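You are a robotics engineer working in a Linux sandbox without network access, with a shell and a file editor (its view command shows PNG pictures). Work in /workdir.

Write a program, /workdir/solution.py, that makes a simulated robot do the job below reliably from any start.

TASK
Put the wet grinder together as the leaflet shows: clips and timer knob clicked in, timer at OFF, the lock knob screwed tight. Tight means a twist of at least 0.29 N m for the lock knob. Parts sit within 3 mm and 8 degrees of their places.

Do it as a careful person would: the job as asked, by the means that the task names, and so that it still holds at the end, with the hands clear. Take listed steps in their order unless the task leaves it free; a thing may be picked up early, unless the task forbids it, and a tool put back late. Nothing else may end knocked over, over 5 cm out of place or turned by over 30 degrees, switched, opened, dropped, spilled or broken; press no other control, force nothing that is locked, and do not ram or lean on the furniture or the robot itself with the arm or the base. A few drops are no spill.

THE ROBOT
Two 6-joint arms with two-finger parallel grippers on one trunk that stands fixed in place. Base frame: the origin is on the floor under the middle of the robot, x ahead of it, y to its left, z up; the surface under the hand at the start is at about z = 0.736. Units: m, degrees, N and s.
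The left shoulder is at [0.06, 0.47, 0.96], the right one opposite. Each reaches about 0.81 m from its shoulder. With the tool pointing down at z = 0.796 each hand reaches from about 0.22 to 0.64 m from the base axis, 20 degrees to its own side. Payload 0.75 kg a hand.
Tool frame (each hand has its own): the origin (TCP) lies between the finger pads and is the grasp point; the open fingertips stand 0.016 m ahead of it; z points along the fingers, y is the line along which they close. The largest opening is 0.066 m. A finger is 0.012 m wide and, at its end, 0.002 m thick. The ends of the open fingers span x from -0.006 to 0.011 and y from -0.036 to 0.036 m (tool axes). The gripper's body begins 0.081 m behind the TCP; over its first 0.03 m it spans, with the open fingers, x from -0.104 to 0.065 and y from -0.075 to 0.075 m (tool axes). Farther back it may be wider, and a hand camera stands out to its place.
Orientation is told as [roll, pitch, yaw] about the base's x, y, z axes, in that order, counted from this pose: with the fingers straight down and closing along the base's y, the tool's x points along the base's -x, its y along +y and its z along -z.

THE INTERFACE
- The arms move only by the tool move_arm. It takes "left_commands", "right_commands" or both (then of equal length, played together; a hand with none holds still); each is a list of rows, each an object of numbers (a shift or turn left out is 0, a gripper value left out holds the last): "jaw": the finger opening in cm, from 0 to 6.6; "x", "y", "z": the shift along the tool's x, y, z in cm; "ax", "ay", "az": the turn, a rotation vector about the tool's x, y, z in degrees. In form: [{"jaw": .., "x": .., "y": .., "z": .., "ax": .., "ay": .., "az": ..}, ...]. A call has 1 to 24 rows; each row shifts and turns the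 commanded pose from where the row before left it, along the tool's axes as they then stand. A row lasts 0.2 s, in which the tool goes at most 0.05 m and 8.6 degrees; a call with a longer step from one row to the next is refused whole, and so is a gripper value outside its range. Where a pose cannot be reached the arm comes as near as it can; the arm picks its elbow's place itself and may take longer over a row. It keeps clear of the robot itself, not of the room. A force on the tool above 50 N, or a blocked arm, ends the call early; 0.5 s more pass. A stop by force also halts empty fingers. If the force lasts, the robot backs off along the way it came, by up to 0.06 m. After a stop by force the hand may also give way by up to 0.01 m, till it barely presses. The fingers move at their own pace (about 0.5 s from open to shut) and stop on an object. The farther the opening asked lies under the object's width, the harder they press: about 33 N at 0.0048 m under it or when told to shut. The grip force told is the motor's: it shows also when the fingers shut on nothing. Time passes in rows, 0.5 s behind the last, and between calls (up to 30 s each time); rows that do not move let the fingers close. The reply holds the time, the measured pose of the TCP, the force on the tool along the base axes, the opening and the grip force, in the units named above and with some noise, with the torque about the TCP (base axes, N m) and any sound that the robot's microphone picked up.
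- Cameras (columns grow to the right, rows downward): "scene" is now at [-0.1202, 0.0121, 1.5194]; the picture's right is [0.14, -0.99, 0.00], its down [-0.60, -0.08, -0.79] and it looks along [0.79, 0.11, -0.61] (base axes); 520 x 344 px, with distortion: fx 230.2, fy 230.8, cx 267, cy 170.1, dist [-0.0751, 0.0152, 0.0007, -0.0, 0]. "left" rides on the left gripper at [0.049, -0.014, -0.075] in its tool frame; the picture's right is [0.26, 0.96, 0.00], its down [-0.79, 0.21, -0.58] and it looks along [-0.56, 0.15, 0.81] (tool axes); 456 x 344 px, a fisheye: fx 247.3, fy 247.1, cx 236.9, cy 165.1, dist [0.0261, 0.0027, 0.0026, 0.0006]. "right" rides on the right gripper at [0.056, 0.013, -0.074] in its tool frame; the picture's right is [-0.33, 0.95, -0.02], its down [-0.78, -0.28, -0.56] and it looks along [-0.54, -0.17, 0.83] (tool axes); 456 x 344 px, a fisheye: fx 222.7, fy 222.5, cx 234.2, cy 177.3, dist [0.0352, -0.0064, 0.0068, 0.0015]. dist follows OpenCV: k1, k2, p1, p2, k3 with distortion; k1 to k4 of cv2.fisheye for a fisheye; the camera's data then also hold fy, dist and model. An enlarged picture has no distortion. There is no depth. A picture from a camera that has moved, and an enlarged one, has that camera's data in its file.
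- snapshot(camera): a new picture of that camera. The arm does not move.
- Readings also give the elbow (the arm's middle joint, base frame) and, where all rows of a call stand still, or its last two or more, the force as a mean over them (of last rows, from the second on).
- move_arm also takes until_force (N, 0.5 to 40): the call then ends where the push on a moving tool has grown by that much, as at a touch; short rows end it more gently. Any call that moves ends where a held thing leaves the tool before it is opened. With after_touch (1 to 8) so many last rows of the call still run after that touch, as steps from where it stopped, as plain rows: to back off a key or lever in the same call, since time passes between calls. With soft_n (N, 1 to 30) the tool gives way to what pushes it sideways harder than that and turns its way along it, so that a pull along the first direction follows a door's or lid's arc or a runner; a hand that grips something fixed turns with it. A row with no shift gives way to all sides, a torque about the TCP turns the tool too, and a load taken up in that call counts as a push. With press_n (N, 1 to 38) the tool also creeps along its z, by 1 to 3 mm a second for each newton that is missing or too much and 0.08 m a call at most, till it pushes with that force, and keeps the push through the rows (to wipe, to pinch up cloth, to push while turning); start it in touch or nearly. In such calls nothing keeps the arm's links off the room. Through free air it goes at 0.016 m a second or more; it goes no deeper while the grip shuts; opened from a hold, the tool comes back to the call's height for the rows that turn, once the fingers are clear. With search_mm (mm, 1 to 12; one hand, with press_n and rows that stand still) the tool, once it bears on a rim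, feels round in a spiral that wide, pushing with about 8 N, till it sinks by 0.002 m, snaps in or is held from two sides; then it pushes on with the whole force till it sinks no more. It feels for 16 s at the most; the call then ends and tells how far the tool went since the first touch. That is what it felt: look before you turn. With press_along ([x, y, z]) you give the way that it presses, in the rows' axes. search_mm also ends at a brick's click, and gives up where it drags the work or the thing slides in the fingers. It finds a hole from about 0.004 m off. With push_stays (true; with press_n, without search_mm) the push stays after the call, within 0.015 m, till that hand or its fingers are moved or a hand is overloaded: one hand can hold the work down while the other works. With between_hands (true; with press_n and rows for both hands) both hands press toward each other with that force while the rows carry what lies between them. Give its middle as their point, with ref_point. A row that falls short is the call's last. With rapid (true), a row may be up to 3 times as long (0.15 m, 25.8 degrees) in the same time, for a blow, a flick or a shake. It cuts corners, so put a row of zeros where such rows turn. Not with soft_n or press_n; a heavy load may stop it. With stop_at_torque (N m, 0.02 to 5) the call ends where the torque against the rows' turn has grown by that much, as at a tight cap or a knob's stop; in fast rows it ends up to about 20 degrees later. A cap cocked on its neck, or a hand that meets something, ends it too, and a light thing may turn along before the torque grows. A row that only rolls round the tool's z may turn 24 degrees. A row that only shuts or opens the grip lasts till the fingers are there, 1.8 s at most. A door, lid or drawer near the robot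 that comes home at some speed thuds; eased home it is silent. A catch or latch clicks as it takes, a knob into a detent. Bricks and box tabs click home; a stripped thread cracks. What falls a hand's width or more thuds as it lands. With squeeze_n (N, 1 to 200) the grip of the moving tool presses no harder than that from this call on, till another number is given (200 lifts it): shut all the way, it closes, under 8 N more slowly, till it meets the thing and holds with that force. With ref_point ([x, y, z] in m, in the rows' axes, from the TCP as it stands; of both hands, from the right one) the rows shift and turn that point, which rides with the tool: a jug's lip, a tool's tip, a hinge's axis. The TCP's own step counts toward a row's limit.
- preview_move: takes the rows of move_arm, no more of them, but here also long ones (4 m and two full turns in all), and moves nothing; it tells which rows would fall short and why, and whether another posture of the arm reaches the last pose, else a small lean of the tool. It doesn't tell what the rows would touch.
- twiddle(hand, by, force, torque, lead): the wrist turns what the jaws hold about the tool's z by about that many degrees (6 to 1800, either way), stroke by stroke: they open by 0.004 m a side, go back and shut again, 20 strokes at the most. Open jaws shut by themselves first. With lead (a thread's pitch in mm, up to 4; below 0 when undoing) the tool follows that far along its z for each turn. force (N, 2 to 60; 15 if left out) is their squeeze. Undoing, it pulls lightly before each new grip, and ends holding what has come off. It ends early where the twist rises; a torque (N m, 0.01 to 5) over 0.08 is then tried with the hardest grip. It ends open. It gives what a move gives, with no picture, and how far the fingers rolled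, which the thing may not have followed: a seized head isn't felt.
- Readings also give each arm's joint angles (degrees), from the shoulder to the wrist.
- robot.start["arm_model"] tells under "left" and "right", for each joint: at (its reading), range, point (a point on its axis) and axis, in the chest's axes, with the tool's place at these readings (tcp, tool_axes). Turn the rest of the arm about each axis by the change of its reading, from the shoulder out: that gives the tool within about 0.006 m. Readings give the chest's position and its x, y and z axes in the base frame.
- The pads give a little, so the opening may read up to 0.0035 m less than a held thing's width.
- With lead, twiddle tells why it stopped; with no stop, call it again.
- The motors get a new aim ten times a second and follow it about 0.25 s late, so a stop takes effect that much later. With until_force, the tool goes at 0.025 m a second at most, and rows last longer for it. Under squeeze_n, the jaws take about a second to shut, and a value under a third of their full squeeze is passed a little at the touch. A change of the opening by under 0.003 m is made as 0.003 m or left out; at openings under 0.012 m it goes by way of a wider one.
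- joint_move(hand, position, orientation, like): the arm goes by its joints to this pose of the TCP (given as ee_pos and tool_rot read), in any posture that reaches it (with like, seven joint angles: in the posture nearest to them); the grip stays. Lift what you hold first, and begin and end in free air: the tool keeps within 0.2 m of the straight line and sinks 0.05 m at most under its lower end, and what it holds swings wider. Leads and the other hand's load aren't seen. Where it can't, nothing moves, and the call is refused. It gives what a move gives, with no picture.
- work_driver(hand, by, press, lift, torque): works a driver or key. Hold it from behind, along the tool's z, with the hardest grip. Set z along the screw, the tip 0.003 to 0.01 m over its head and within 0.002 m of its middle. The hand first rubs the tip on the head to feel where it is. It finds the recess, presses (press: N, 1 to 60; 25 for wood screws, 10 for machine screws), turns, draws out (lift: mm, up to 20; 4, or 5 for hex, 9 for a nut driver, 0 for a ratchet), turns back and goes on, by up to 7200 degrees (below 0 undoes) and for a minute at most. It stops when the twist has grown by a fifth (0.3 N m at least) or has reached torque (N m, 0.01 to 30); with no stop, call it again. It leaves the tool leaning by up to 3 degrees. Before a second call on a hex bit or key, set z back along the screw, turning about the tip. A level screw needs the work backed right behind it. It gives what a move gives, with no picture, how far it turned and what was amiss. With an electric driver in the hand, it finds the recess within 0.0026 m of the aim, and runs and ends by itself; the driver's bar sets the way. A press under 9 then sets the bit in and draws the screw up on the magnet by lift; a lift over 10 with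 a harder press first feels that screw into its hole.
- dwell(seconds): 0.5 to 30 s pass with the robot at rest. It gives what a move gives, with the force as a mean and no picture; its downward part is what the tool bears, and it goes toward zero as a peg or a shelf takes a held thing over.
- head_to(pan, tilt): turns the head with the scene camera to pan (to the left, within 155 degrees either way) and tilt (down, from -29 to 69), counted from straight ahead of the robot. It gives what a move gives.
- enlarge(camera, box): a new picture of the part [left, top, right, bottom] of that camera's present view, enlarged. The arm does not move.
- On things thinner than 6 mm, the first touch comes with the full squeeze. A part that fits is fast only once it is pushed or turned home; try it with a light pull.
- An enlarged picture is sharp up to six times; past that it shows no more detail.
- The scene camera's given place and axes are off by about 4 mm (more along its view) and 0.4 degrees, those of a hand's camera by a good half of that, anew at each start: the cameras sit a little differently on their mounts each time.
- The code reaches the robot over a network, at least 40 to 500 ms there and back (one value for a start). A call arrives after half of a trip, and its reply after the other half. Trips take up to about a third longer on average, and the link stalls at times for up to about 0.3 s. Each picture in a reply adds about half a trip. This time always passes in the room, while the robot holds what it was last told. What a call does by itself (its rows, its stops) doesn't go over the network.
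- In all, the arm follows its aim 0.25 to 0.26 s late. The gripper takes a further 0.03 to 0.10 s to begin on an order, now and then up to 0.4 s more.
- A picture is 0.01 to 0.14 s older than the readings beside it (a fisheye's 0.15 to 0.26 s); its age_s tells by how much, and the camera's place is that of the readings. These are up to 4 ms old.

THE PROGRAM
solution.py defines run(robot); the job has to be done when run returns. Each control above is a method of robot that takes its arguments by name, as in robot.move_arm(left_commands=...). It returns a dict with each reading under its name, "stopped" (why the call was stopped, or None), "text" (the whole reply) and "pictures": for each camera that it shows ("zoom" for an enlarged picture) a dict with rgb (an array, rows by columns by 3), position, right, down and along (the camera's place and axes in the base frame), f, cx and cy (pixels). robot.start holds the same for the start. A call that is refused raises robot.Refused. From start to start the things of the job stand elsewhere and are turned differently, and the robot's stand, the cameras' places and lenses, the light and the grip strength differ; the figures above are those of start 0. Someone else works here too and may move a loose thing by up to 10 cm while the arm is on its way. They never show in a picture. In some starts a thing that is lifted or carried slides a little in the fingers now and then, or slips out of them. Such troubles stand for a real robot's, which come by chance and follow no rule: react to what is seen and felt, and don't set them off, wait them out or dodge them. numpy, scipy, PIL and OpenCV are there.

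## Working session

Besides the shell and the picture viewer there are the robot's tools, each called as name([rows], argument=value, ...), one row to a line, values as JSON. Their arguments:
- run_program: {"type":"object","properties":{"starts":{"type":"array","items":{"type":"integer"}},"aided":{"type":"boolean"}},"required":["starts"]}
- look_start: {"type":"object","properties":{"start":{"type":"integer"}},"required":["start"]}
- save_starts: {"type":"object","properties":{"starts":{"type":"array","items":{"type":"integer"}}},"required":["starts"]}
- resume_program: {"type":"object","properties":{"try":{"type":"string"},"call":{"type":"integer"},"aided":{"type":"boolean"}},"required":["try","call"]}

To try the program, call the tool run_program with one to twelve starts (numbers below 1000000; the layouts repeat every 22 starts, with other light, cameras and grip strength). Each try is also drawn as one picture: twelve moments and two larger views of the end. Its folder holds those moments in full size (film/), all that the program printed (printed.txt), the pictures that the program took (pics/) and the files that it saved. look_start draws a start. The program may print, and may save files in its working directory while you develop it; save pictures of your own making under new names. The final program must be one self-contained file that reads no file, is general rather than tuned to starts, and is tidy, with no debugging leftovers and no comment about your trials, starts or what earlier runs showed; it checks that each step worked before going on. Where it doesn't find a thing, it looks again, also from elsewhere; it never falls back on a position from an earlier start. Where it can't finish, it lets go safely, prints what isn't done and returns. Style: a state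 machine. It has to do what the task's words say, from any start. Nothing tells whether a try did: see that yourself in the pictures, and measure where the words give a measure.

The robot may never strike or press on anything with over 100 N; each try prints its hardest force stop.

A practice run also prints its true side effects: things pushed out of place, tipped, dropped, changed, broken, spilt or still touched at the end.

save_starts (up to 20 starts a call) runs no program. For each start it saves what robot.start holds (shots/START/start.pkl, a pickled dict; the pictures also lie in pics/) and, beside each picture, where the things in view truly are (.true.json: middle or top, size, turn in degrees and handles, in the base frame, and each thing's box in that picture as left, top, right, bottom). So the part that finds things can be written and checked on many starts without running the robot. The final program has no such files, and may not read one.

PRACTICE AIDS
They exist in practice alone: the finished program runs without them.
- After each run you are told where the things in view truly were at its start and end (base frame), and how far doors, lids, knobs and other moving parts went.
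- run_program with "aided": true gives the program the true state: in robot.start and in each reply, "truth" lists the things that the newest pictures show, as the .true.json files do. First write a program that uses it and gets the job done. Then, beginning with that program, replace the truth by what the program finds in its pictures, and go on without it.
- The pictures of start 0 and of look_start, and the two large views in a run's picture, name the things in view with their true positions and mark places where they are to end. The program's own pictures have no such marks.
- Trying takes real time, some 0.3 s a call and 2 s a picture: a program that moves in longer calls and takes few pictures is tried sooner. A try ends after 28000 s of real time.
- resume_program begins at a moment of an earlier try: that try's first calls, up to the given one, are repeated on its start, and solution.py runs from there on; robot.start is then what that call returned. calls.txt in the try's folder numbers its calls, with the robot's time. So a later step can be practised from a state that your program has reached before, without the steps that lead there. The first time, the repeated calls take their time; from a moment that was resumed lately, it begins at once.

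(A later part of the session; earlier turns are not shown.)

```bash
cd /workdir && cat src/70_job.py
```

```text
# ---------------------------------------------------------------- the job

def note(*words):
    pass


class Job:
    """A state machine: each state is a method that does one step, checks it and returns the next state."""

    def __init__(self, robot):
        self.robot = robot
        self.belief = Belief()
        self.arms = [Arm(robot, side, self.belief) for side in ("left", "right")]
        self.scene = Scene(robot, self.belief, self.arms)
        self.planner = Planner(self.scene)
        self.todo = self.scene.parts[1:]
        self.arm = self.plan = self.upright = None
        self.setbacks = self.pulls = 0

    @property
    def part(self):
        return self.todo[0]

    def run(self, state=None):
        state = state or self.survey
        while state:
            try:
                state = self.step(state)
            except (Trouble, self.robot.Refused) as trouble:
                print(trouble)
                self.setbacks += 1
                state = self.recover if self.setbacks < 3 else None

    def step(self, state):
        return state()

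    # moves and looks that several states use

    @staticmethod
    def home(arm):
        return tool_pose((0.25, arm.sign * 0.44, 1.08), 0, 0)

    def use(self, arm):
        """Only one arm is over the table at a time."""
        if self.arm not in (None, arm):
            self.travel(self.home(self.arm))
            self.arm.jump(self.arm.joints(self.home(self.arm)))
        self.arm = arm

    def travel(self, goal, jaw=None):
        way = self.planner.route(self.arm, goal)
        self.arm.follow(np.vstack([way, way[-1:]]), jaw=jaw, jaw_row=len(way) // 2)

    def look(self, *lead):
        """Looks from the working hand; tells whether the first of the given parts, if it shows, is where it was expected."""
        matches = self.scene.look(self.arm, lead=lead)
        return all(matches[part].score > SEEN for part in lead[:1] if part in matches)

    def viewpoint(self, target, distance, turn=0, tilt=5, spin=0):
        """The hand's pose from which its camera looks at a target."""
        camera = self.arm.camera.T
        R = tool_pose(target, heading_of(target - self.arm.root[:3, 3]) + turn * DEG, tilt * DEG)[:3, :3] @ rot_z(spin * DEG)
        return pose(target - R @ (camera[:3, 3] + distance * camera[:3, 2]), R)

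    def miss(self, goal):
        """Where the fingertips are against where a pose would have them."""
        return apply(self.arm.hand.world, FINGERTIP) - apply(goal, FINGERTIP)

    def settle(self, goal, tolerance=1.3 * MM, tries=3):
        for _ in range(tries):
            if np.linalg.norm(self.miss(goal) * [1, 1, 0.7]) < tolerance and np.linalg.norm(
                    difference(goal, self.arm.hand.world)[3:]) < DEG:
                return
            self.correct(goal)

    def correct(self, goal):
        self.travel(goal) if self.arm.load > HEAVY else self.arm.slide(goal)

    def close_on(self, part, grip, width):
        """Comes down on a part from above, after a last look, and shuts the fingers on it."""
        arm = self.arm
        self.travel(shifted(part.world @ grip, HOVER * UP), jaw=width + PICK_GAP)
        self.belief.loosen(part, spread((1, 1, 0.2), (0.2, 0.2, 2)))
        if not self.look(part):
            part.lose()
            raise Trouble(f"the {part.name} is not where it was")
        goal = part.world @ grip
        self.settle(shifted(goal, HOVER * UP), 4 * MM, 1)
        arm.slide(shifted(goal, 0.5 * MM * UP))
        self.settle(goal, 1.6 * MM, 2)
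        note("at grip", self.miss(goal) / MM)
        if np.linalg.norm(self.miss(goal)) > 4.5 * MM:
            part.lose()
            raise Trouble(f"the fingers did not get round the {part.name}")
        arm.set_jaw(0)
        note("width", arm.width / MM, width / MM)
        if not -5 * MM < arm.width - width < 3 * MM:
            part.lose()
            raise Trouble(f"the fingers did not close on the {part.name}")

    def check_held(self):
        if abs(self.arm.width - self.plan.width) > 6 * MM:
            self.arm.held, self.part.found = None, False
            raise Trouble(f"the {self.part.name} has slipped out of the fingers")

    def look_at_held(self):
        self.check_held()
        self.belief.loosen(self.arm.grip, spread((1.2, 0.2, 1.2), (1, 4, 1)))
        if not self.look(self.part, self.part.seat.parent):
            self.belief.loosen(self.arm.grip, spread((5, 0.3, 5), (4, 15, 4)))
            if not self.look(self.part):
                raise Trouble(f"the {self.part.name} does not lie well in the fingers")

    def placing(self, where):
        """The hand's pose, with the least turn from the planned one, that brings the held part to a pose."""
        poses = where @ self.part.sized(self.part.kind.alike) @ self.arm.hand.seen_from(self.part)
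        return poses[np.argmax((poses[:, :3, :3] * self.upright[:3, :3]).sum((1, 2)))]

    def let_go(self, parent):
        arm, part = self.arm, self.arm.held
        self.belief.hang(part, parent)
        self.belief.loosen(part, spread(1.5, 3))
        if part.mass < HEAVY:
            arm.relax()
        arm.held = None
        arm.follow(arm.q[None], jaw=self.plan.width + RELEASE_GAP, free=False)

    def skew(self):
        """How far the cradle is turned from where the leaflet shows it."""
        return wrap(yaw_of(self.scene.cradle.T) - yaw_of(self.scene.cradle.seat.T), np.pi)

    def swing(self, start, angle):
        """Postures that take the hand from a pose round the shaft."""
        hub = self.scene.base.point(SHAFT_TIP * MM * UP)
        return np.array([self.arm.joints(about(hub, rot_z(share * angle)) @ start) for share in eased(int(abs(angle) / (7 * DEG)) + 3)])

    def jolt(self):
        """After a touch, the base may have slid and the cradle turned."""
        self.belief.loosen(self.scene.base, spread((1, 1, 0), (0, 0, 0.4)))
        if self.scene.cradle not in self.todo:
            self.belief.loosen(self.scene.cradle, spread((0.3, 0.3, 0), (0.3, 0.3, 5)))

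    def press(self, goal):
        """Presses down harder and harder; tells whether something snapped."""
        arm, before = self.arm, 4
        for force in range(14, 50, 4):
            q = arm.joints(shifted(goal, self.miss(goal)[2] * UP))
            arm.push(np.array([q, q]), np.outer([(before + force) / 2, force], -UP), 0)
            note("press", force, self.miss(goal) / MM, arm.force)
            before = force
            if "snap" in arm.heard or arm.aim is None or np.linalg.norm(arm.force) > 43:
                break
        snapped = "snap" in arm.heard
        arm.relax()
        return snapped

    # states

    def survey(self):
        for arm in self.arms:
            self.scene.calibrate_camera(arm)
            arm.jump(arm.joints(self.home(arm)))
        self.scene.survey()
        self.planner.uneven = [stone.at for stone in self.scene.named("stone")]
        return self.calibrate

    def calibrate(self):
        """Learns how each hand truly stands against its readings from looks at the things on the table."""
        scene = self.scene
        for arm in self.arms:
            self.use(arm)
            near = np.mean([p.at for p in scene.known(scene.base) if arm.sign * (p.at - scene.base.at)[1] > 0], axis=0)
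            top = scene.base.point(BASE_TOP * MM * UP)
            for view in ((near, 0.33, 0, -10, 0), (near, 0.3, 50, 20, 70), (near, 0.3, -50, 20, -70), (top, 0.32, 0, 10, 0)):
                goal = self.viewpoint(*view)
                if leeway(arm.joints(goal)) > 0:
                    self.travel(goal)
                    self.look()
        return self.pull_base

    def base_shift(self):
        """The straight shift that brings the base nearest to the arms and keeps it on the table and off other things."""
        scene, base = self.scene, self.scene.base
        outline = base.point(base.shape.solids[1].surface(0.02))
        outline = outline[outline[:, 2] < base.at[2] + 2 * MM]
        outline = outline[base.shape.solids[1].distance(base.local(outline + 0.02 * UP)) > -MM]
        outline = np.vstack([outline + z * UP for z in (0.005, 0.015, 0.04)])
        shifts = np.array([(x, y, 0) for x in np.arange(0, -0.2, -0.005) for y in np.arange(-0.06, 0.061, 0.005)])
        others = scene.known(base) + scene.boards
        need = min(8 * MM, distances(outline, others, 0.01).min())
        moved = outline + shifts[:, None]
        free = distances(moved, others, 0.01).min(1) >= need
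        overhang = (np.polyval(scene.front, moved[..., 1]) - moved[..., 0]).max(1)
        free &= (overhang < 40 * MM) & (moved[..., 0].min(1) > 0.21)
        left, right = (np.linalg.norm((base.at + shifts - arm.root[:3, 3])[:, :2], axis=1) for arm in self.arms)
        cost = (np.maximum(right, 0.53) + 0.4 * np.maximum(left, 0.53) + 0.1 * np.linalg.norm(shifts, axis=1)
                + 4 * np.maximum(left, 0.6) + 2 * np.maximum(np.minimum(left, right), 0.59) + 1.2 * np.maximum(overhang, 0))
        free &= cost < cost[np.linalg.norm(shifts, axis=1).argmin()] - 0.02 * self.pulls
        for shift in shifts[free][np.argsort(cost[free])]:
            if distances(outline + np.linspace(0, shift, 12)[:, None], others, 0.01).min() >= need - MM:
                return shift if np.linalg.norm(shift) > 12 * MM else None

    def pull_base(self):
        """Draws the base by its shaft toward the table's edge, where the hands can reach down into the drum."""
        self.pulls += 1
        base, shift = self.scene.base, self.base_shift()
        note("shift", shift)
        if shift is None or self.pulls > 3:
            return self.choose
        own = np.array([hold.cost for hold in base.kind.holds])
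        choices = []
        for arm in self.arms:
            options = self.planner.options(arm, base, base.world, 2 * PICK_GAP, HOVER, own + 0.3 * (arm is not self.arm))
            options.cost += 4 * (1 - (options.poses[..., :3, 1] @ unit(shift)) ** 2) + strain(arm, pose(shift) @ options.poses, 0)
            choices.append(Plan(options.best()[0], arm, base, *options.best()[1:]))
        plan = min(choices, key=lambda choice: choice.cost)
        self.use(plan.arm)
        arm = self.arm
        self.close_on(base, plan.grip, plan.width)
        drag = 12.0
        for _ in range(5):
            step = shift * min(1, 0.06 / np.linalg.norm(shift))
            before = apply(arm.hand.world, FINGERTIP)
            goal = shifted(arm.hand.world, step)
            goal[2, 3] = (base.world @ plan.grip)[2, 3]
            arm.push(goal, drag * (unit(step) + 0.4 * UP), 4 * MM, gentle=True)
            arm.relax()
            moved = (apply(arm.hand.world, FINGERTIP) - before) * [1, 1, 0]
            drag = np.clip(drag + 0.7 * (step - moved) @ unit(step) / MM, 5, 38 - 0.13 * np.linalg.norm(step) / MM)
            lost = arm.width < plan.width - 5 * MM
            base.T = shifted(base.T, moved / (1 + lost))
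            self.belief.loosen(base, spread([4, 4, 0] + lost * np.abs(moved) / (3 * MM), (0, 0, 3)))
            self.look(base)
            note("pulled", shift, moved, drag)
            shift = self.base_shift()
            if lost or shift is None or np.linalg.norm(shift) < 0.022:
                break
        arm.set_jaw(plan.width + 2 * PICK_GAP)
        self.belief.loosen(base, spread((0.5, 0.5, 0), (0, 0, 0.3)))
        arm.slide(shifted(arm.hand.world, 0.02 * UP - 0.07 * arm.hand.world[:3, 2]), 25 * MM)
        self.look(base)
        return self.pull_base

    def choose(self):
        """Plans the next part of the leaflet."""
        if not self.todo:
            return self.finish
        part = self.part
        if part.name == "sleeve" and abs(self.skew()) > 2 * DEG:
            self.spin = -self.skew()
            return self.turn_cradle
        if not part.found:
            return self.find
        holder = self.scene.named(part.kind.on)[0]
        taken = [other.seat.T for other in self.scene.named(part.name) if other not in self.todo]
        plans = []
        for T in part.sized(part.kind.seats):
            if not any(np.allclose(T, other, atol=0.01) for other in taken):
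                part.seat = Frame(T, holder)
                plans.append((self.planner.plan(part), part.seat))
        self.plan, part.seat = min(plans, key=lambda entry: entry[0].cost if entry[0] else np.inf)
        if self.plan is None:
            raise Trouble(f"no hold brings the {part.name} to its place")
        self.spin = self.plan.spin
        note("plan", part.name, self.plan.arm.side, self.plan.cost, tilt_of(self.plan.grip) / DEG, self.plan.stopover is not None, self.plan.spin / DEG)
        return self.turn_cradle if self.plan.spin else self.pick

    def turn_cradle(self):
        """Turns the cradle by its hub."""
        cradle = self.scene.cradle
        plan = self.planner.stroke(cradle, self.spin, self.arm)
        note("stroke", plan.arm.side, self.spin / DEG, plan.spin / DEG, tilt_of(plan.grip) / DEG)
        self.use(plan.arm)
        arm = self.arm
        self.close_on(cradle, plan.grip, plan.width)
        before = arm.hand.world
        arm.push(self.swing(cradle.world @ plan.grip, plan.spin), 0, 0)
        cradle.T = cradle.T @ pose(R=rot_z(yaw_of(arm.hand.world @ inverse(before))))
        arm.set_jaw(plan.width + PICK_GAP)
        arm.slide(arm.leaned(shifted(arm.hand.world, HOVER * UP)))
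        self.jolt()
        self.look(cradle)
        note("turned", self.skew() / DEG)
        return self.choose

    def find(self):
        self.use(None)
        self.scene.search(self.scene.head, self.scene.overview())
        if not self.part.found:
            raise Trouble(f"the {self.part.name} is not to be seen")
        return self.choose

    def pick(self):
        plan, part = self.plan, self.part
        self.use(plan.arm)
        arm = self.arm
        self.close_on(part, plan.grip, plan.width)
        slid = (part.seen_from(arm.hand) @ plan.grip)[:3] @ np.r_[FINGERTIP, 1] - FINGERTIP
        self.belief.put(arm.grip, arm.hand, pose(FINGERTIP), spread((1, 0.4, 1), (1.5, 2, 1.5)))
        self.belief.put(part, arm.grip, pose(slid * [1, 0, 1] - FINGERTIP) @ inverse(plan.grip), spread(0, 0))
        arm.held = part
        arm.slide(shifted(arm.hand.world, HOVER * UP), free=part.mass < 0.2)
        self.check_held()
        if part.mass > 0.2:
            rising = arm.force[2]
            arm.slide(shifted(arm.hand.world, -10 * MM * UP), 4 * MM, free=False)
            part.mass = float(np.clip(-(rising + arm.force[2]) / 2 / 9.8, 0.7 * part.kind.mass, 2 * part.kind.mass))
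            note("mass", rising, arm.force[2])
        return self.carry if plan.stopover is None else self.set_aside

    def set_aside(self):
        """Lays the part down where it can be taken in a better hold or by the other hand."""
        arm, part, where = self.arm, self.part, self.plan.stopover
        self.upright = self.planner.placing(arm, part, where, HOVER)
        self.travel(shifted(self.upright, 20 * MM * UP))
        self.look_at_held()
        arm.slide(shifted(self.placing(where), -MM * UP), 7 * MM, free=False)
        self.let_go(self.scene.table)
        arm.slide(shifted(arm.hand.world, HOVER * UP))
        part.found = self.look(part)
        return self.choose

    def carry(self):
        part = self.part
        goal = self.planner.placing(self.arm, part, part.seat.world, part.entry + 7 * MM)
        self.travel(self.arm.leaned(shifted(goal, self.planner.rise(part) * UP)))
        self.upright = goal
        return self.align

    def align(self):
        """Brings the held part exactly over its seat."""
        part = self.part
        above = (part.entry + 7 * MM) * UP
        self.belief.loosen(self.scene.base, spread((0.3, 0.3, 0.1), (0, 0, 0.2)))
        for _ in range(4):
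            self.look_at_held()
            goal = shifted(self.placing(part.seat.world), above)
            twist = difference(goal, self.arm.hand.world)
            note("align", twist / spread(1, 1), difference(self.arm.grip.T, pose(FINGERTIP)) / spread(1, 1))
            if (np.abs(twist) < spread((3, 3, 12), 2)).all():
                break
            self.correct(goal)
        self.settle(goal, MM)
        return self.insert

    def insert(self):
        arm, part = self.arm, self.part
        goal = self.placing(part.seat.world)
        for height in [part.entry - 26 * MM] * int(part.entry > 40 * MM) + [0]:
            arm.push(shifted(goal, (height - 2 * MM) * UP), -2 * UP, 5 * MM if height or part.entry < 40 * MM else 9 * MM)
            note("insert", height / MM, self.miss(goal) / MM, arm.force)
            if self.miss(goal)[2] > height + (10 if height else 5) * MM:
                arm.push(shifted(goal, (part.entry + 7 * MM) * UP), 0, 6 * MM)
                self.setbacks += 1
                if self.setbacks > 2:
                    raise Trouble(f"the {part.name} does not go into its place")
                self.jolt()
                return self.align
        if part.name == "timer knob":
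            note("snapped", self.press(goal))
        return self.release

    def release(self):
        arm, part = self.arm, self.part
        self.let_go(part.seat.parent)
        arm.slide(shifted(arm.hand.world, HOVER * UP))
        self.jolt()
        seen = self.look(part, part.seat.parent)
        errors = [difference(part.T @ T, part.seat.T) for T in part.sized(part.kind.alike)]
        error = min(errors, key=lambda twist: np.linalg.norm(twist[3:]))
        note("seated", part.name, seen, error / spread(1, 1))
        self.belief.put(part, part.seat.parent, nudged(part.seat.T, error * [1, 1, 0, 0, 0, 1]), spread((0.5, 0.5, 0.3), (0.3, 0.3, 1)))
        return self.click if part.name == "clip" else self.tick_off

    def click(self):
        """Presses the clip home with the lowest edge of the shut fingertips."""
        arm, R = self.arm, self.arm.hand.world[:3, :3]
        tip = FINGERTIP - [np.clip(40 * R[2, 0], -4, 4) * MM, 0, 0]
        goal = pose(self.part.point((-MM, 0, self.part.shape.top)), R) @ pose(-tip)
        arm.slide(shifted(goal, 12 * MM * UP), jaw=0)
        self.settle(shifted(goal, 12 * MM * UP))
        arm.push(shifted(goal, -2 * MM * UP), -4 * UP, 5 * MM)
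        note("snapped", self.press(goal))
        arm.push(shifted(goal, HOVER * UP), 0, 10 * MM)
        arm.set_jaw(0.04)
        self.jolt()
        self.look(self.scene.cradle)
        return self.tick_off

    def tick_off(self):
        self.todo.pop(0)
        self.setbacks = 0
        return self.choose

    def recover(self):
        arm = self.arm
        if arm and not arm.held:
            arm.set_jaw(min(arm.width + 0.02, WIDEST))
            self.use(None)
        return self.choose if not (arm and arm.held) else None

    def finish(self):
        self.use(None)


def run(robot):
    Job(robot).run()
```

```bash
cd /workdir && cat src/10_geometry.py src/20_models.py
```

```text
import numpy as np
import cv2
from scipy.spatial import ConvexHull
from scipy.spatial.transform import Rotation

MM = 0.001
DEG = np.pi / 180
UP = np.array([0.0, 0.0, 1.0])


# ---------------------------------------------------------------- poses

def rot_x(a):
    c, s = np.cos(a), np.sin(a)
    return np.array([[1, 0, 0], [0, c, -s], [0, s, c]])


def rot_y(a):
    c, s = np.cos(a), np.sin(a)
    return np.array([[c, 0, s], [0, 1, 0], [-s, 0, c]])


def rot_z(a):
    c, s = np.cos(a), np.sin(a)
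    return np.array([[c, -s, 0], [s, c, 0], [0, 0, 1]])


def pose(p=(0, 0, 0), R=None):
    T = np.eye(4)
    T[:3, 3] = p
    if R is not None:
        T[:3, :3] = R
    return T


def inverse(T):
    return pose(-T[:3, :3].T @ T[:3, 3], T[:3, :3].T)


def apply(T, points):
    return np.asarray(points, float) @ T[:3, :3].T + T[:3, 3]


def shifted(T, by):
    return pose(T[:3, 3] + by, T[:3, :3])


def about(point, R):
    """The turn R about a point."""
    return pose(point - R @ point, R)


def nudged(T, twist):
    """T shifted and turned about its own origin, in its parent's axes."""
    return pose(T[:3, 3] + twist[:3], cv2.Rodrigues(np.array(twist[3:], float))[0] @ T[:3, :3])


def difference(A, B):
    """The twist that nudges B into A."""
    return np.r_[A[:3, 3] - B[:3, 3], Rotation.from_matrix(A[:3, :3] @ B[:3, :3].T).as_rotvec()]


def unit(v):
    return v / (np.linalg.norm(v, axis=-1, keepdims=True) + 1e-12)


def wrap(a, period=2 * np.pi):
    return (a + period / 2) % period - period / 2


def yaw_of(T):
    return np.arctan2(T[1, 0] - T[0, 1], T[0, 0] + T[1, 1])


def tilt_of(T):
    return np.arccos(np.clip(T[2, 2], -1, 1))


def heading_of(v):
    return np.arctan2(v[1], v[0])


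def spread(shift, turn):
    """Standard deviations of a pose from mm and degrees, each one number or three."""
    return np.r_[np.broadcast_to(shift, 3) * MM, np.broadcast_to(turn, 3) * DEG]


# ---------------------------------------------------------------- solids (sizes are given in mm)

class Block:
    """A convex solid, the hull of its corners."""

    def __init__(self, corners, drawn=True):
        self.corners = np.array(corners, float) * MM
        self.drawn = drawn
        self.hull = ConvexHull(self.corners)
        self.planes = np.unique(self.hull.equations.round(7), axis=0)

    def distance(self, points):
        return (points @ self.planes[:, :3].T + self.planes[:, 3]).max(-1)

    def hides(self, points, eye):
        start = points @ self.planes[:, :3].T + self.planes[:, 3]
        rise = self.planes[:, :3] @ eye + self.planes[:, 3] - start
        t = -start / np.where(np.abs(rise) < 1e-12, 1e-12, rise)
        return np.where(rise < 0, t, 0).max(1) < np.where(rise >= 0, t, 1).min(1)

    def edges(self):
        """Rows of point, direction and the normals of the two faces that meet there."""
        rows = []
        for i, face in enumerate(self.hull.simplices):
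            for k, j in enumerate(self.hull.neighbors[i]):
                n1, n2 = self.hull.equations[[i, j], :3]
                if j > i and n1 @ n2 < 0.9995:
                    a, b = self.corners[np.delete(face, k)]
                    n = max(1, round(np.linalg.norm(b - a) / Shape.SPACING))
                    rows += [np.r_[a + (b - a) * (m + 0.5) / n, unit(b - a), n1, n2] for m in range(n)]
        return np.array(rows)

    def limbs(self, eye):
        return np.zeros((0, 9))

    def surface(self, step):
        points = list(self.corners)
        for a, b, c in self.corners[self.hull.simplices]:
            n = int(max(np.linalg.norm(e) for e in (b - a, c - a, c - b)) / step) + 1
            points += [a + (b - a) * i / n + (c - a) * j / n for i in range(n + 1) for j in range(n + 1 - i)]
        return np.array(points)


class Round:
    """A cylinder or cone about the z axis of its frame, with or without a bore."""

    def __init__(self, z0, z1, r0, r1=None, bore=0.0, at=(0, 0, 0), axes=None, drawn=True):
        self.z0, self.z1, self.r0, self.bore = z0 * MM, z1 * MM, r0 * MM, bore * MM
        self.r1 = self.r0 if r1 is None else r1 * MM
        self.slope = (self.r1 - self.r0) / (self.z1 - self.z0)
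        self.frame = pose(np.array(at) * MM, axes)
        self.local = inverse(self.frame)
        self.drawn = drawn
        r = max(self.r0, self.r1)
        self.corners = apply(self.frame, [(x, y, z) for x in (-r, r) for y in (-r, r) for z in (self.z0, self.z1)])

    def radius(self, z):
        return self.r0 + self.slope * (z - self.z0)

    def distance(self, points):
        x, y, z = np.moveaxis(apply(self.local, points), -1, 0)
        r = np.hypot(x, y)
        d = np.maximum((r - self.radius(z)) / np.hypot(1, self.slope), np.maximum(self.z0 - z, z - self.z1))
        return np.maximum(d, self.bore - r) if self.bore else d

    def hides(self, points, eye):
        p = apply(self.local, points)
        d = apply(self.local, eye) - p
        dz = np.where(np.abs(d[:, 2]) < 1e-9, 1e-9, d[:, 2])
        ta, tb = (self.z0 - p[:, 2]) / dz, (self.z1 - p[:, 2]) / dz
        lo, hi = np.maximum(np.minimum(ta, tb), 0), np.minimum(np.maximum(ta, tb), 1)
        grow = self.slope * dz
        curve = (d[:, :2] ** 2).sum(1) - grow ** 2
        nearest = (self.radius(p[:, 2]) * grow - (p[:, :2] * d[:, :2]).sum(1)) / np.maximum(curve, 1e-12)
        t = np.stack([lo, hi, np.clip(nearest, lo, np.maximum(lo, hi))])
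        r = np.hypot(p[:, 0] + t * d[:, 0], p[:, 1] + t * d[:, 1])
        return (lo < hi) & (r < self.radius(p[:, 2] + t * dz)).any(0) & (r.max(0) > self.bore)

    def placed(self, points, *directions):
        R = self.frame[:3, :3]
        return np.hstack([apply(self.frame, points)] + [np.broadcast_to(d, points.shape) @ R.T for d in directions])

    @staticmethod
    def spokes(r, step):
        a = np.linspace(0, 2 * np.pi, max(6, int(2 * np.pi * r / step)), endpoint=False)
        return np.c_[np.cos(a), np.sin(a), 0 * a]

    def edges(self):
        rows = []
        for z, r, face in ((self.z0, self.r0, -UP), (self.z1, self.r1, UP)):
            out = self.spokes(r, Shape.SPACING)
            rows.append(self.placed(out * r + z * UP, np.cross(UP, out), unit(out - self.slope * UP), face))
            if self.bore:
                out = self.spokes(self.bore, Shape.SPACING)
                rows.append(self.placed(out * self.bore + z * UP, np.cross(UP, out), -out, face))
        return np.vstack(rows)

    def limbs(self, eye):
        """Rows of point, direction and normal along the two lines where the sight grazes the mantle."""
        e = apply(self.local, eye)
        c = self.radius(e[2]) / (np.hypot(e[0], e[1]) + 1e-9)
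        if abs(c) > 0.97:
            return np.zeros((0, 9))
        n = max(1, round((self.z1 - self.z0) / Shape.SPACING))
        z = (self.z0 + (self.z1 - self.z0) * (np.arange(n) + 0.5) / n)[:, None]
        rows = []
        for side in (-1, 1):
            out = rot_z(heading_of(e) + side * np.arccos(c))[:, 0]
            rows.append(self.placed(out * self.radius(z) + z * UP, unit(UP + self.slope * out), out))
        return np.vstack(rows)

    def surface(self, step):
        rings = [(self.radius(z), z) for z in np.linspace(self.z0, self.z1, int((self.z1 - self.z0) / step) + 2)]
        for z, r in ((self.z0, self.r0), (self.z1, self.r1)):
            rings += [(q, z) for q in np.arange(self.bore, r, step)]
        return apply(self.frame, np.vstack([self.spokes(r, step) * r + z * UP for r, z in rings]))


class Shape:
    """A union of solids with the edges that a camera can see on it."""
    SPACING = 0.8 * MM

    def __init__(self, *solids):
        self.solids = solids
        corners = np.vstack([s.corners for s in solids])
        self.middle = (corners.min(0) + corners.max(0)) / 2
        self.half = corners.max(0) - self.middle
        self.reach = np.linalg.norm(corners - self.middle, axis=1).max()
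        self.top = corners[:, 2].max()
        self.lines = self.outer_edges()
        self.clouds = {}

    def outer_edges(self):
        rows = np.vstack([np.zeros((0, 12))] + [s.edges() for s in self.solids if s.drawn])
        a = (np.arange(24) + 0.5) * np.pi / 12
        u, v = rows[:, None, 6:9], np.cross(rows[:, 3:6], rows[:, 6:9])[:, None]
        around = rows[:, None, :3] + 0.1 * MM * (u * np.cos(a)[:, None] + v * np.sin(a)[:, None])
        inside = np.stack([s.distance(around) < 0 for s in self.solids])
        alone = inside.any(2).sum(0) <= 1
        return rows[alone | (inside.any(0).mean(1) < 0.45)]

    def distance(self, points):
        return np.min([s.distance(points) for s in self.solids], axis=0)

    def hides(self, points, eye):
        hidden = np.zeros(len(points), bool)
        near = np.linalg.norm(np.cross(unit(points - eye), self.middle - eye), axis=1) < self.reach
        if near.any():
            hidden[near] = np.any([s.hides(points[near], eye) for s in self.solids], axis=0)
        return hidden

    def outline(self, eye, every):
        """Points, directions and slightly lifted points of the edges that face the eye."""
        p, n1, n2 = self.lines[:, :3], self.lines[:, 6:9], self.lines[:, 9:]
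        f1, f2 = ((eye - p) * n1).sum(1) > 0, ((eye - p) * n2).sum(1) > 0
        shown = (f1 != f2) | (f1 & ((n1 * n2).sum(1) < 0.6))
        rows = np.vstack([np.c_[self.lines[shown, :6], unit(n1 + n2)[shown]]]
                         + [s.limbs(eye) for s in self.solids if s.drawn])[::every]
        lifted = rows[:, :3] + 0.1 * MM * rows[:, 6:]
        free = ~self.hides(lifted, eye)
        return rows[free, :3], rows[free, 3:6], lifted[free]

    def cloud(self, step):
        if step not in self.clouds:
            points = np.vstack([s.surface(step) for s in self.solids])
            points = points[self.distance(points) > -0.2 * MM]
            self.clouds[step] = points[np.unique((points / step).round(), axis=0, return_index=True)[1]]
        return self.clouds[step]


def box(x0, x1, y0, y1, z0, z1, **how):
    return Block([(x, y, z) for x in (x0, x1) for y in (y0, y1) for z in (z0, z1)], **how)


def loft(*levels, **how):
    """The hull of level rectangles, each given as z, x0, x1, y0, y1."""
    return Block([(x, y, z) for z, x0, x1, y0, y1 in levels for x in (x0, x1) for y in (y0, y1)], **how)


def cushion(x0, x1, half_y, radius, levels, **how):
    """A box with round corners; each level is a height and an inset."""
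    corners = []
    for z, inset in levels:
        for k, (x, y) in enumerate([(x1 - radius, half_y - radius), (x0 + radius, half_y - radius),
                                    (x0 + radius, radius - half_y), (x1 - radius, radius - half_y)]):
            for a in (k + np.linspace(0, 1, 9)) * np.pi / 2:
                corners.append((x + (radius - inset) * np.cos(a), y + (radius - inset) * np.sin(a), z))
    return Block(corners, **how)


# ---------------------------------------------------------------- the gripper

FINGERTIP = np.array([2.3, 0, 17.1]) * MM
WIDEST = 66 * MM

FINGERS = {s: Shape(loft((17.1, -2.6, 7.2, s * 0.2, s * 1.4), (-35, -21.2, 17.3, s * 5.5, s * 24.7)),
                    loft((-35, -21.2, 17.3, s * 5.5, s * 24.7), (-62, -31, 20, s * 6.5, s * 24.7),
                         (-78, -31, 20, s * 6.5, s * 24.7), drawn=False),
                    Round(6.2, 24.7, 22, at=(12.9, 0, -62.7), axes=rot_x(-s * np.pi / 2), drawn=False))
           for s in (-1, 1)}


def palm_shape(camera):
    """The gripper behind its fingers, with the hand camera that stands out to the given place."""
    x, y, z = camera / MM
    bracket = loft((-92, -106, -100, -24, 24), (-108, -114, -56, -24, 24), (-140, -114, -30, -24, 24), drawn=False)
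    return Shape(bracket, *[box(*sides, drawn=False) for sides in (
        (-40, 24, -76, 76, -108, -81), (-60, 30, -30, 30, -160, -108), (-40, 40, -45, 45, -240, -160),
        (24, x + 12, y - 12, y + 12, z - 24, z + 8))])


DECK = Shape(box(-300, 185, -620, 620, 400, 845, drawn=False))


# ---------------------------------------------------------------- the grinder

BASE_TOP, SHAFT_TIP, BOARD = 81.8, 215.7, 10.0
SHAFT = np.outer(np.arange(SHAFT_TIP - 3, BASE_TOP, -8), UP) * MM
STUB = (-120.2, -63.4, BASE_TOP)
DRUM_FLOOR = 13.0
ACROSS = rot_y(np.pi / 2)


def base_shape():
    return Shape(cushion(-155.3, 112.3, 117.5, 41, [(57.5, 0), (78, 0), (79.9, 0.5), (81.3, 1.9), (BASE_TOP, 3.8)]),
                 cushion(-157.7, 114.7, 120, 43.5, [(0, 0), (55, 0)], drawn=False),
                 Round(BASE_TOP, 200, 5.6), Round(200, 202.6, 5.6, 3.5), Round(202.6, SHAFT_TIP - 1.2, 3.5),
                 Round(SHAFT_TIP - 1.2, SHAFT_TIP, 3.5, 2.5),
                 Round(0, 0.5, 7.3, at=STUB), Round(0.5, 8.3, 2.7, at=STUB), Round(8.3, 9.3, 2.7, 1.7, at=STUB))


def drum_shape():
    return Shape(Round(0, DRUM_FLOOR, 93.7, bore=6.8), Round(DRUM_FLOOR, 86, 93.7, bore=90.9), 
                 Round(86, 88, 95.7, bore=90.9), Round(DRUM_FLOOR, 47.5, 11.9, bore=6.8))


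def cradle_shape():
    solids = [box(-14.5, 14.5, -14.5, 14.5, 38, 43.5), Round(43.5, 63, 12.6, bore=6.2)]
    for s in (-1, 1):
        y = s * 45.2
        solids += [box(-76, 76, s * 30.2, s * 35.2, 0, 6.9), box(-11.6, 11.6, s * 35.2, s * 55.8, 0, 6.9),
                   loft((6.9, -5.8, 5.8, y - 3.9, y + 3.9), (30.6, -5.8, 5.8, y - 3.9, y + 3.9),
                        (32.3, -5.1, 5.1, y - 3.1, y + 3.1))]
        for x0, x1, top in ((s * 70.3, s * 76, 37.8), (s * 14.5, s * 20.2, 43.5)):
            prong = [(5.4, 6.9), (5.4, top - 4), (6.6, top), (13.5, top), (18.9, 6.9)]
            solids += [box(x0, x1, -30.2, 30.2, 0, 6.9), box(x0, x1, -5.4, 5.4, 6.9, 12.8)]
            solids += [Block([(x, t * y, z) for x in (x0, x1) for y, z in prong]) for t in (-1, 1)]
    return Shape(*solids)


def stone_shape():
    return Shape(Round(-19.8, 19.8, 27.9, axes=ACROSS), Round(-22.1, -19.8, 25.6, 27.9, axes=ACROSS),
                 Round(19.8, 22.1, 27.9, 25.6, axes=ACROSS), Round(-30, 30, 4.8, axes=ACROSS))


def clip_shape():
    return Shape(box(-4.6, 4.6, -12.4, 12.4, 11.6, 22.8),
                 loft((0, -2.4, 2.4, -4.1, 4.1), (1.5, -2.4, 2.4, -5, 5), (11.6, -2.4, 2.4, -5, 5)))


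def wiper_shape():
    return Shape(box(-8.1, -4.1, -10, 10, 0, 42.1), box(4.1, 8.1, -10, 10, 0, 42.1),
                 box(-4.1, 4.1, -10, -6.1, 0, 42.1), box(-4.1, 4.1, 6.1, 10, 0, 42.1),
                 box(8.1, 42, -1.7, 1.7, 0, 33.9), box(8.1, 24, -7.5, 7.5, 0, 2.5))


def lock_shape():
    return Shape(Round(0, 14.7, 10.7), Round(14.7, 26.2, 19.6), Round(26.2, 28, 19.6, 13.8))


def cover_shape():
    return Shape(Round(0, 6.5, 89, bore=86, drawn=False), Round(6.5, 9, 96.2, bore=23.4), Round(9, 25, 26.5, bore=23.4))


def timer_shape():
    return Shape(Round(0, 10.4, 16.8), box(-15.4, 15.4, -5.3, 5.3, 10.4, 24.2), box(2.7, 13.5, -1.3, 1.3, 24.2, 24.4))


def ring_shape(radius, height):
    return Shape(Round(0, height, radius, bore=6.5))


class Hold:
    """The pose of a hand on a part: the fingers close on a point and lean about the line along which they close."""

    def __init__(self, point, width, lean, across=0, depth=5.5, cost=0.0):
        R = rot_z(across * DEG) @ rot_y(np.pi - lean * DEG)
        beyond = max(3.0, depth - 4 * abs(np.sin(lean * DEG))) * MM
        self.point, self.width = np.array(point) * MM, width * MM
        self.T = pose(self.point + R @ (beyond * UP - FINGERTIP), R)
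        self.cost = cost + (lean / 40) ** 2


def holds(point, width, lean, step=5, **how):
    return [Hold(point, width, a, **how) for a in np.arange(-lean, lean + 1, step)]


def turns(count, about_axis=rot_z):
    return [pose(R=about_axis(2 * np.pi * k / count)) for k in range(count)]


def place(x, y, z, yaw=0):
    return pose(np.array([x, y, z]) * MM, rot_z(yaw * DEG))


class Kind:
    """What is known of a kind of part before it is seen.

    alike: turns that leave it unchanged; rests: its other ways of lying; on, seats: where it belongs;
    entry: the height (mm) over its seat at which it first meets what takes it; mass: in kg.
    """

    def __init__(self, name, shape, colour, alike, grips=(), on=None, seats=(), entry=0.0, rests=(), mass=0.02):
        self.name, self.shape, self.colour, self.alike = name, shape, colour, np.array(alike)
        self.holds, self.on, self.seats, self.entry, self.mass = list(grips), on, seats, entry * MM, mass
        self.rests = [np.eye(3)] + list(rests)

    def period(self, rest):
        """The turn about the vertical, in degrees, after which it lies as before."""
        return next(a for a in (10, 180, 360) if np.isclose(rest @ self.alike[:, :3, :3], rot_z(a * DEG) @ rest).all((1, 2)).any())


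def ring(name, colour, radius, height, level, grip, rests=()):
    return Kind(name, ring_shape(radius, height), colour, turns(36) + [about(height / 2 * MM * UP, rot_x(np.pi)) @ T for T in turns(36)],
                holds((0, 0, grip), 2 * radius, 60 if not rests else 90), "base", [place(0, 0, level)],
                SHAFT_TIP - level, rests)


def catalogue():
    """The kinds of parts in the order of the leaflet."""
    sideways = [rot_x(np.pi / 2), rot_x(-np.pi / 2)]
    return [
        Kind("base", base_shape(), "white", turns(1), 
             [h for a in range(0, 360, 15) for h in holds((0, 0, BASE_TOP + 18), 11.2, 70, across=a, depth=14)], mass=2.5),
        ring("coupling", "dark", 25.6, 11.5, BASE_TOP, 8.0),
        Kind("drum", drum_shape(), "grey", turns(36), holds((0, 0, 41), 23.8, 40, 2.5, depth=10), "base",
             [place(0, 0, 93.3)], SHAFT_TIP - 93.3, mass=1.5),
        ring("collar", "blue", 11.5, 9.5, 141, 7.5),
        Kind("cradle", cradle_shape(), "white", turns(2),
             [h for a in range(0, 180, 10) for h in holds((0, 0, 55), 25.2, 50, across=a, depth=7)], "base",
             [place(0, 0, 114.1, 90)], SHAFT_TIP - 150.5, mass=0.1),
        Kind("stone", stone_shape(), "grey", [a @ b for a in turns(2) for b in turns(90, rot_x)],
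             holds((0, 0, 0), 55.8, 24, 3, depth=7), "cradle", [place(44.6, 0, 20), place(-44.6, 0, 20, 180)], 29,
             mass=0.25),
        Kind("clip", clip_shape(), "yellow", turns(2), holds((0, 0, 19.5), 24.9, 132, 4, depth=4.5), "cradle",
             [place(73, 0, 26.4), place(-73, 0, 26.4, 180)], 12, [ACROSS, rot_x(np.pi)]),
        Kind("wiper", wiper_shape(), "green", turns(1),
             [h for a in (0, 180) for h in holds((0, 0, 34), 20, 50, across=a, depth=9)], "cradle",
             [place(0, 45.2, 6.9, 90), place(0, -45.2, 6.9, -90)], 26, sideways + [rot_y(-np.pi / 2)]),
        ring("sleeve", "grey", 10.5, 19.2, 177.3, 12, [ACROSS]),
        ring("washer", "yellow", 16.2, 8.6, 196.5, 7.2),
        Kind("lock knob", lock_shape(), "dark", turns(36), holds((0, 0, 20), 39.2, 45, depth=7), "base",
             [place(0, 0, 205.1)], SHAFT_TIP - 205.1),
        Kind("cover", cover_shape(), "white", turns(36), holds((0, 0, 18.5), 53, 50, depth=7), "base",
             [place(0, 0, 175)], 48, mass=0.1),
        Kind("timer knob", timer_shape(), "red", turns(1),
             [h for a in (0, 180) for h in holds((0, 0, 19), 10.6, 60, across=a)]
             + [h for a in (90, 270) for h in holds((0, 0, 19), 31, 60, across=a, cost=0.5)], "base",
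             [place(STUB[0], STUB[1], BASE_TOP + 2.4)], 7),
    ]
```

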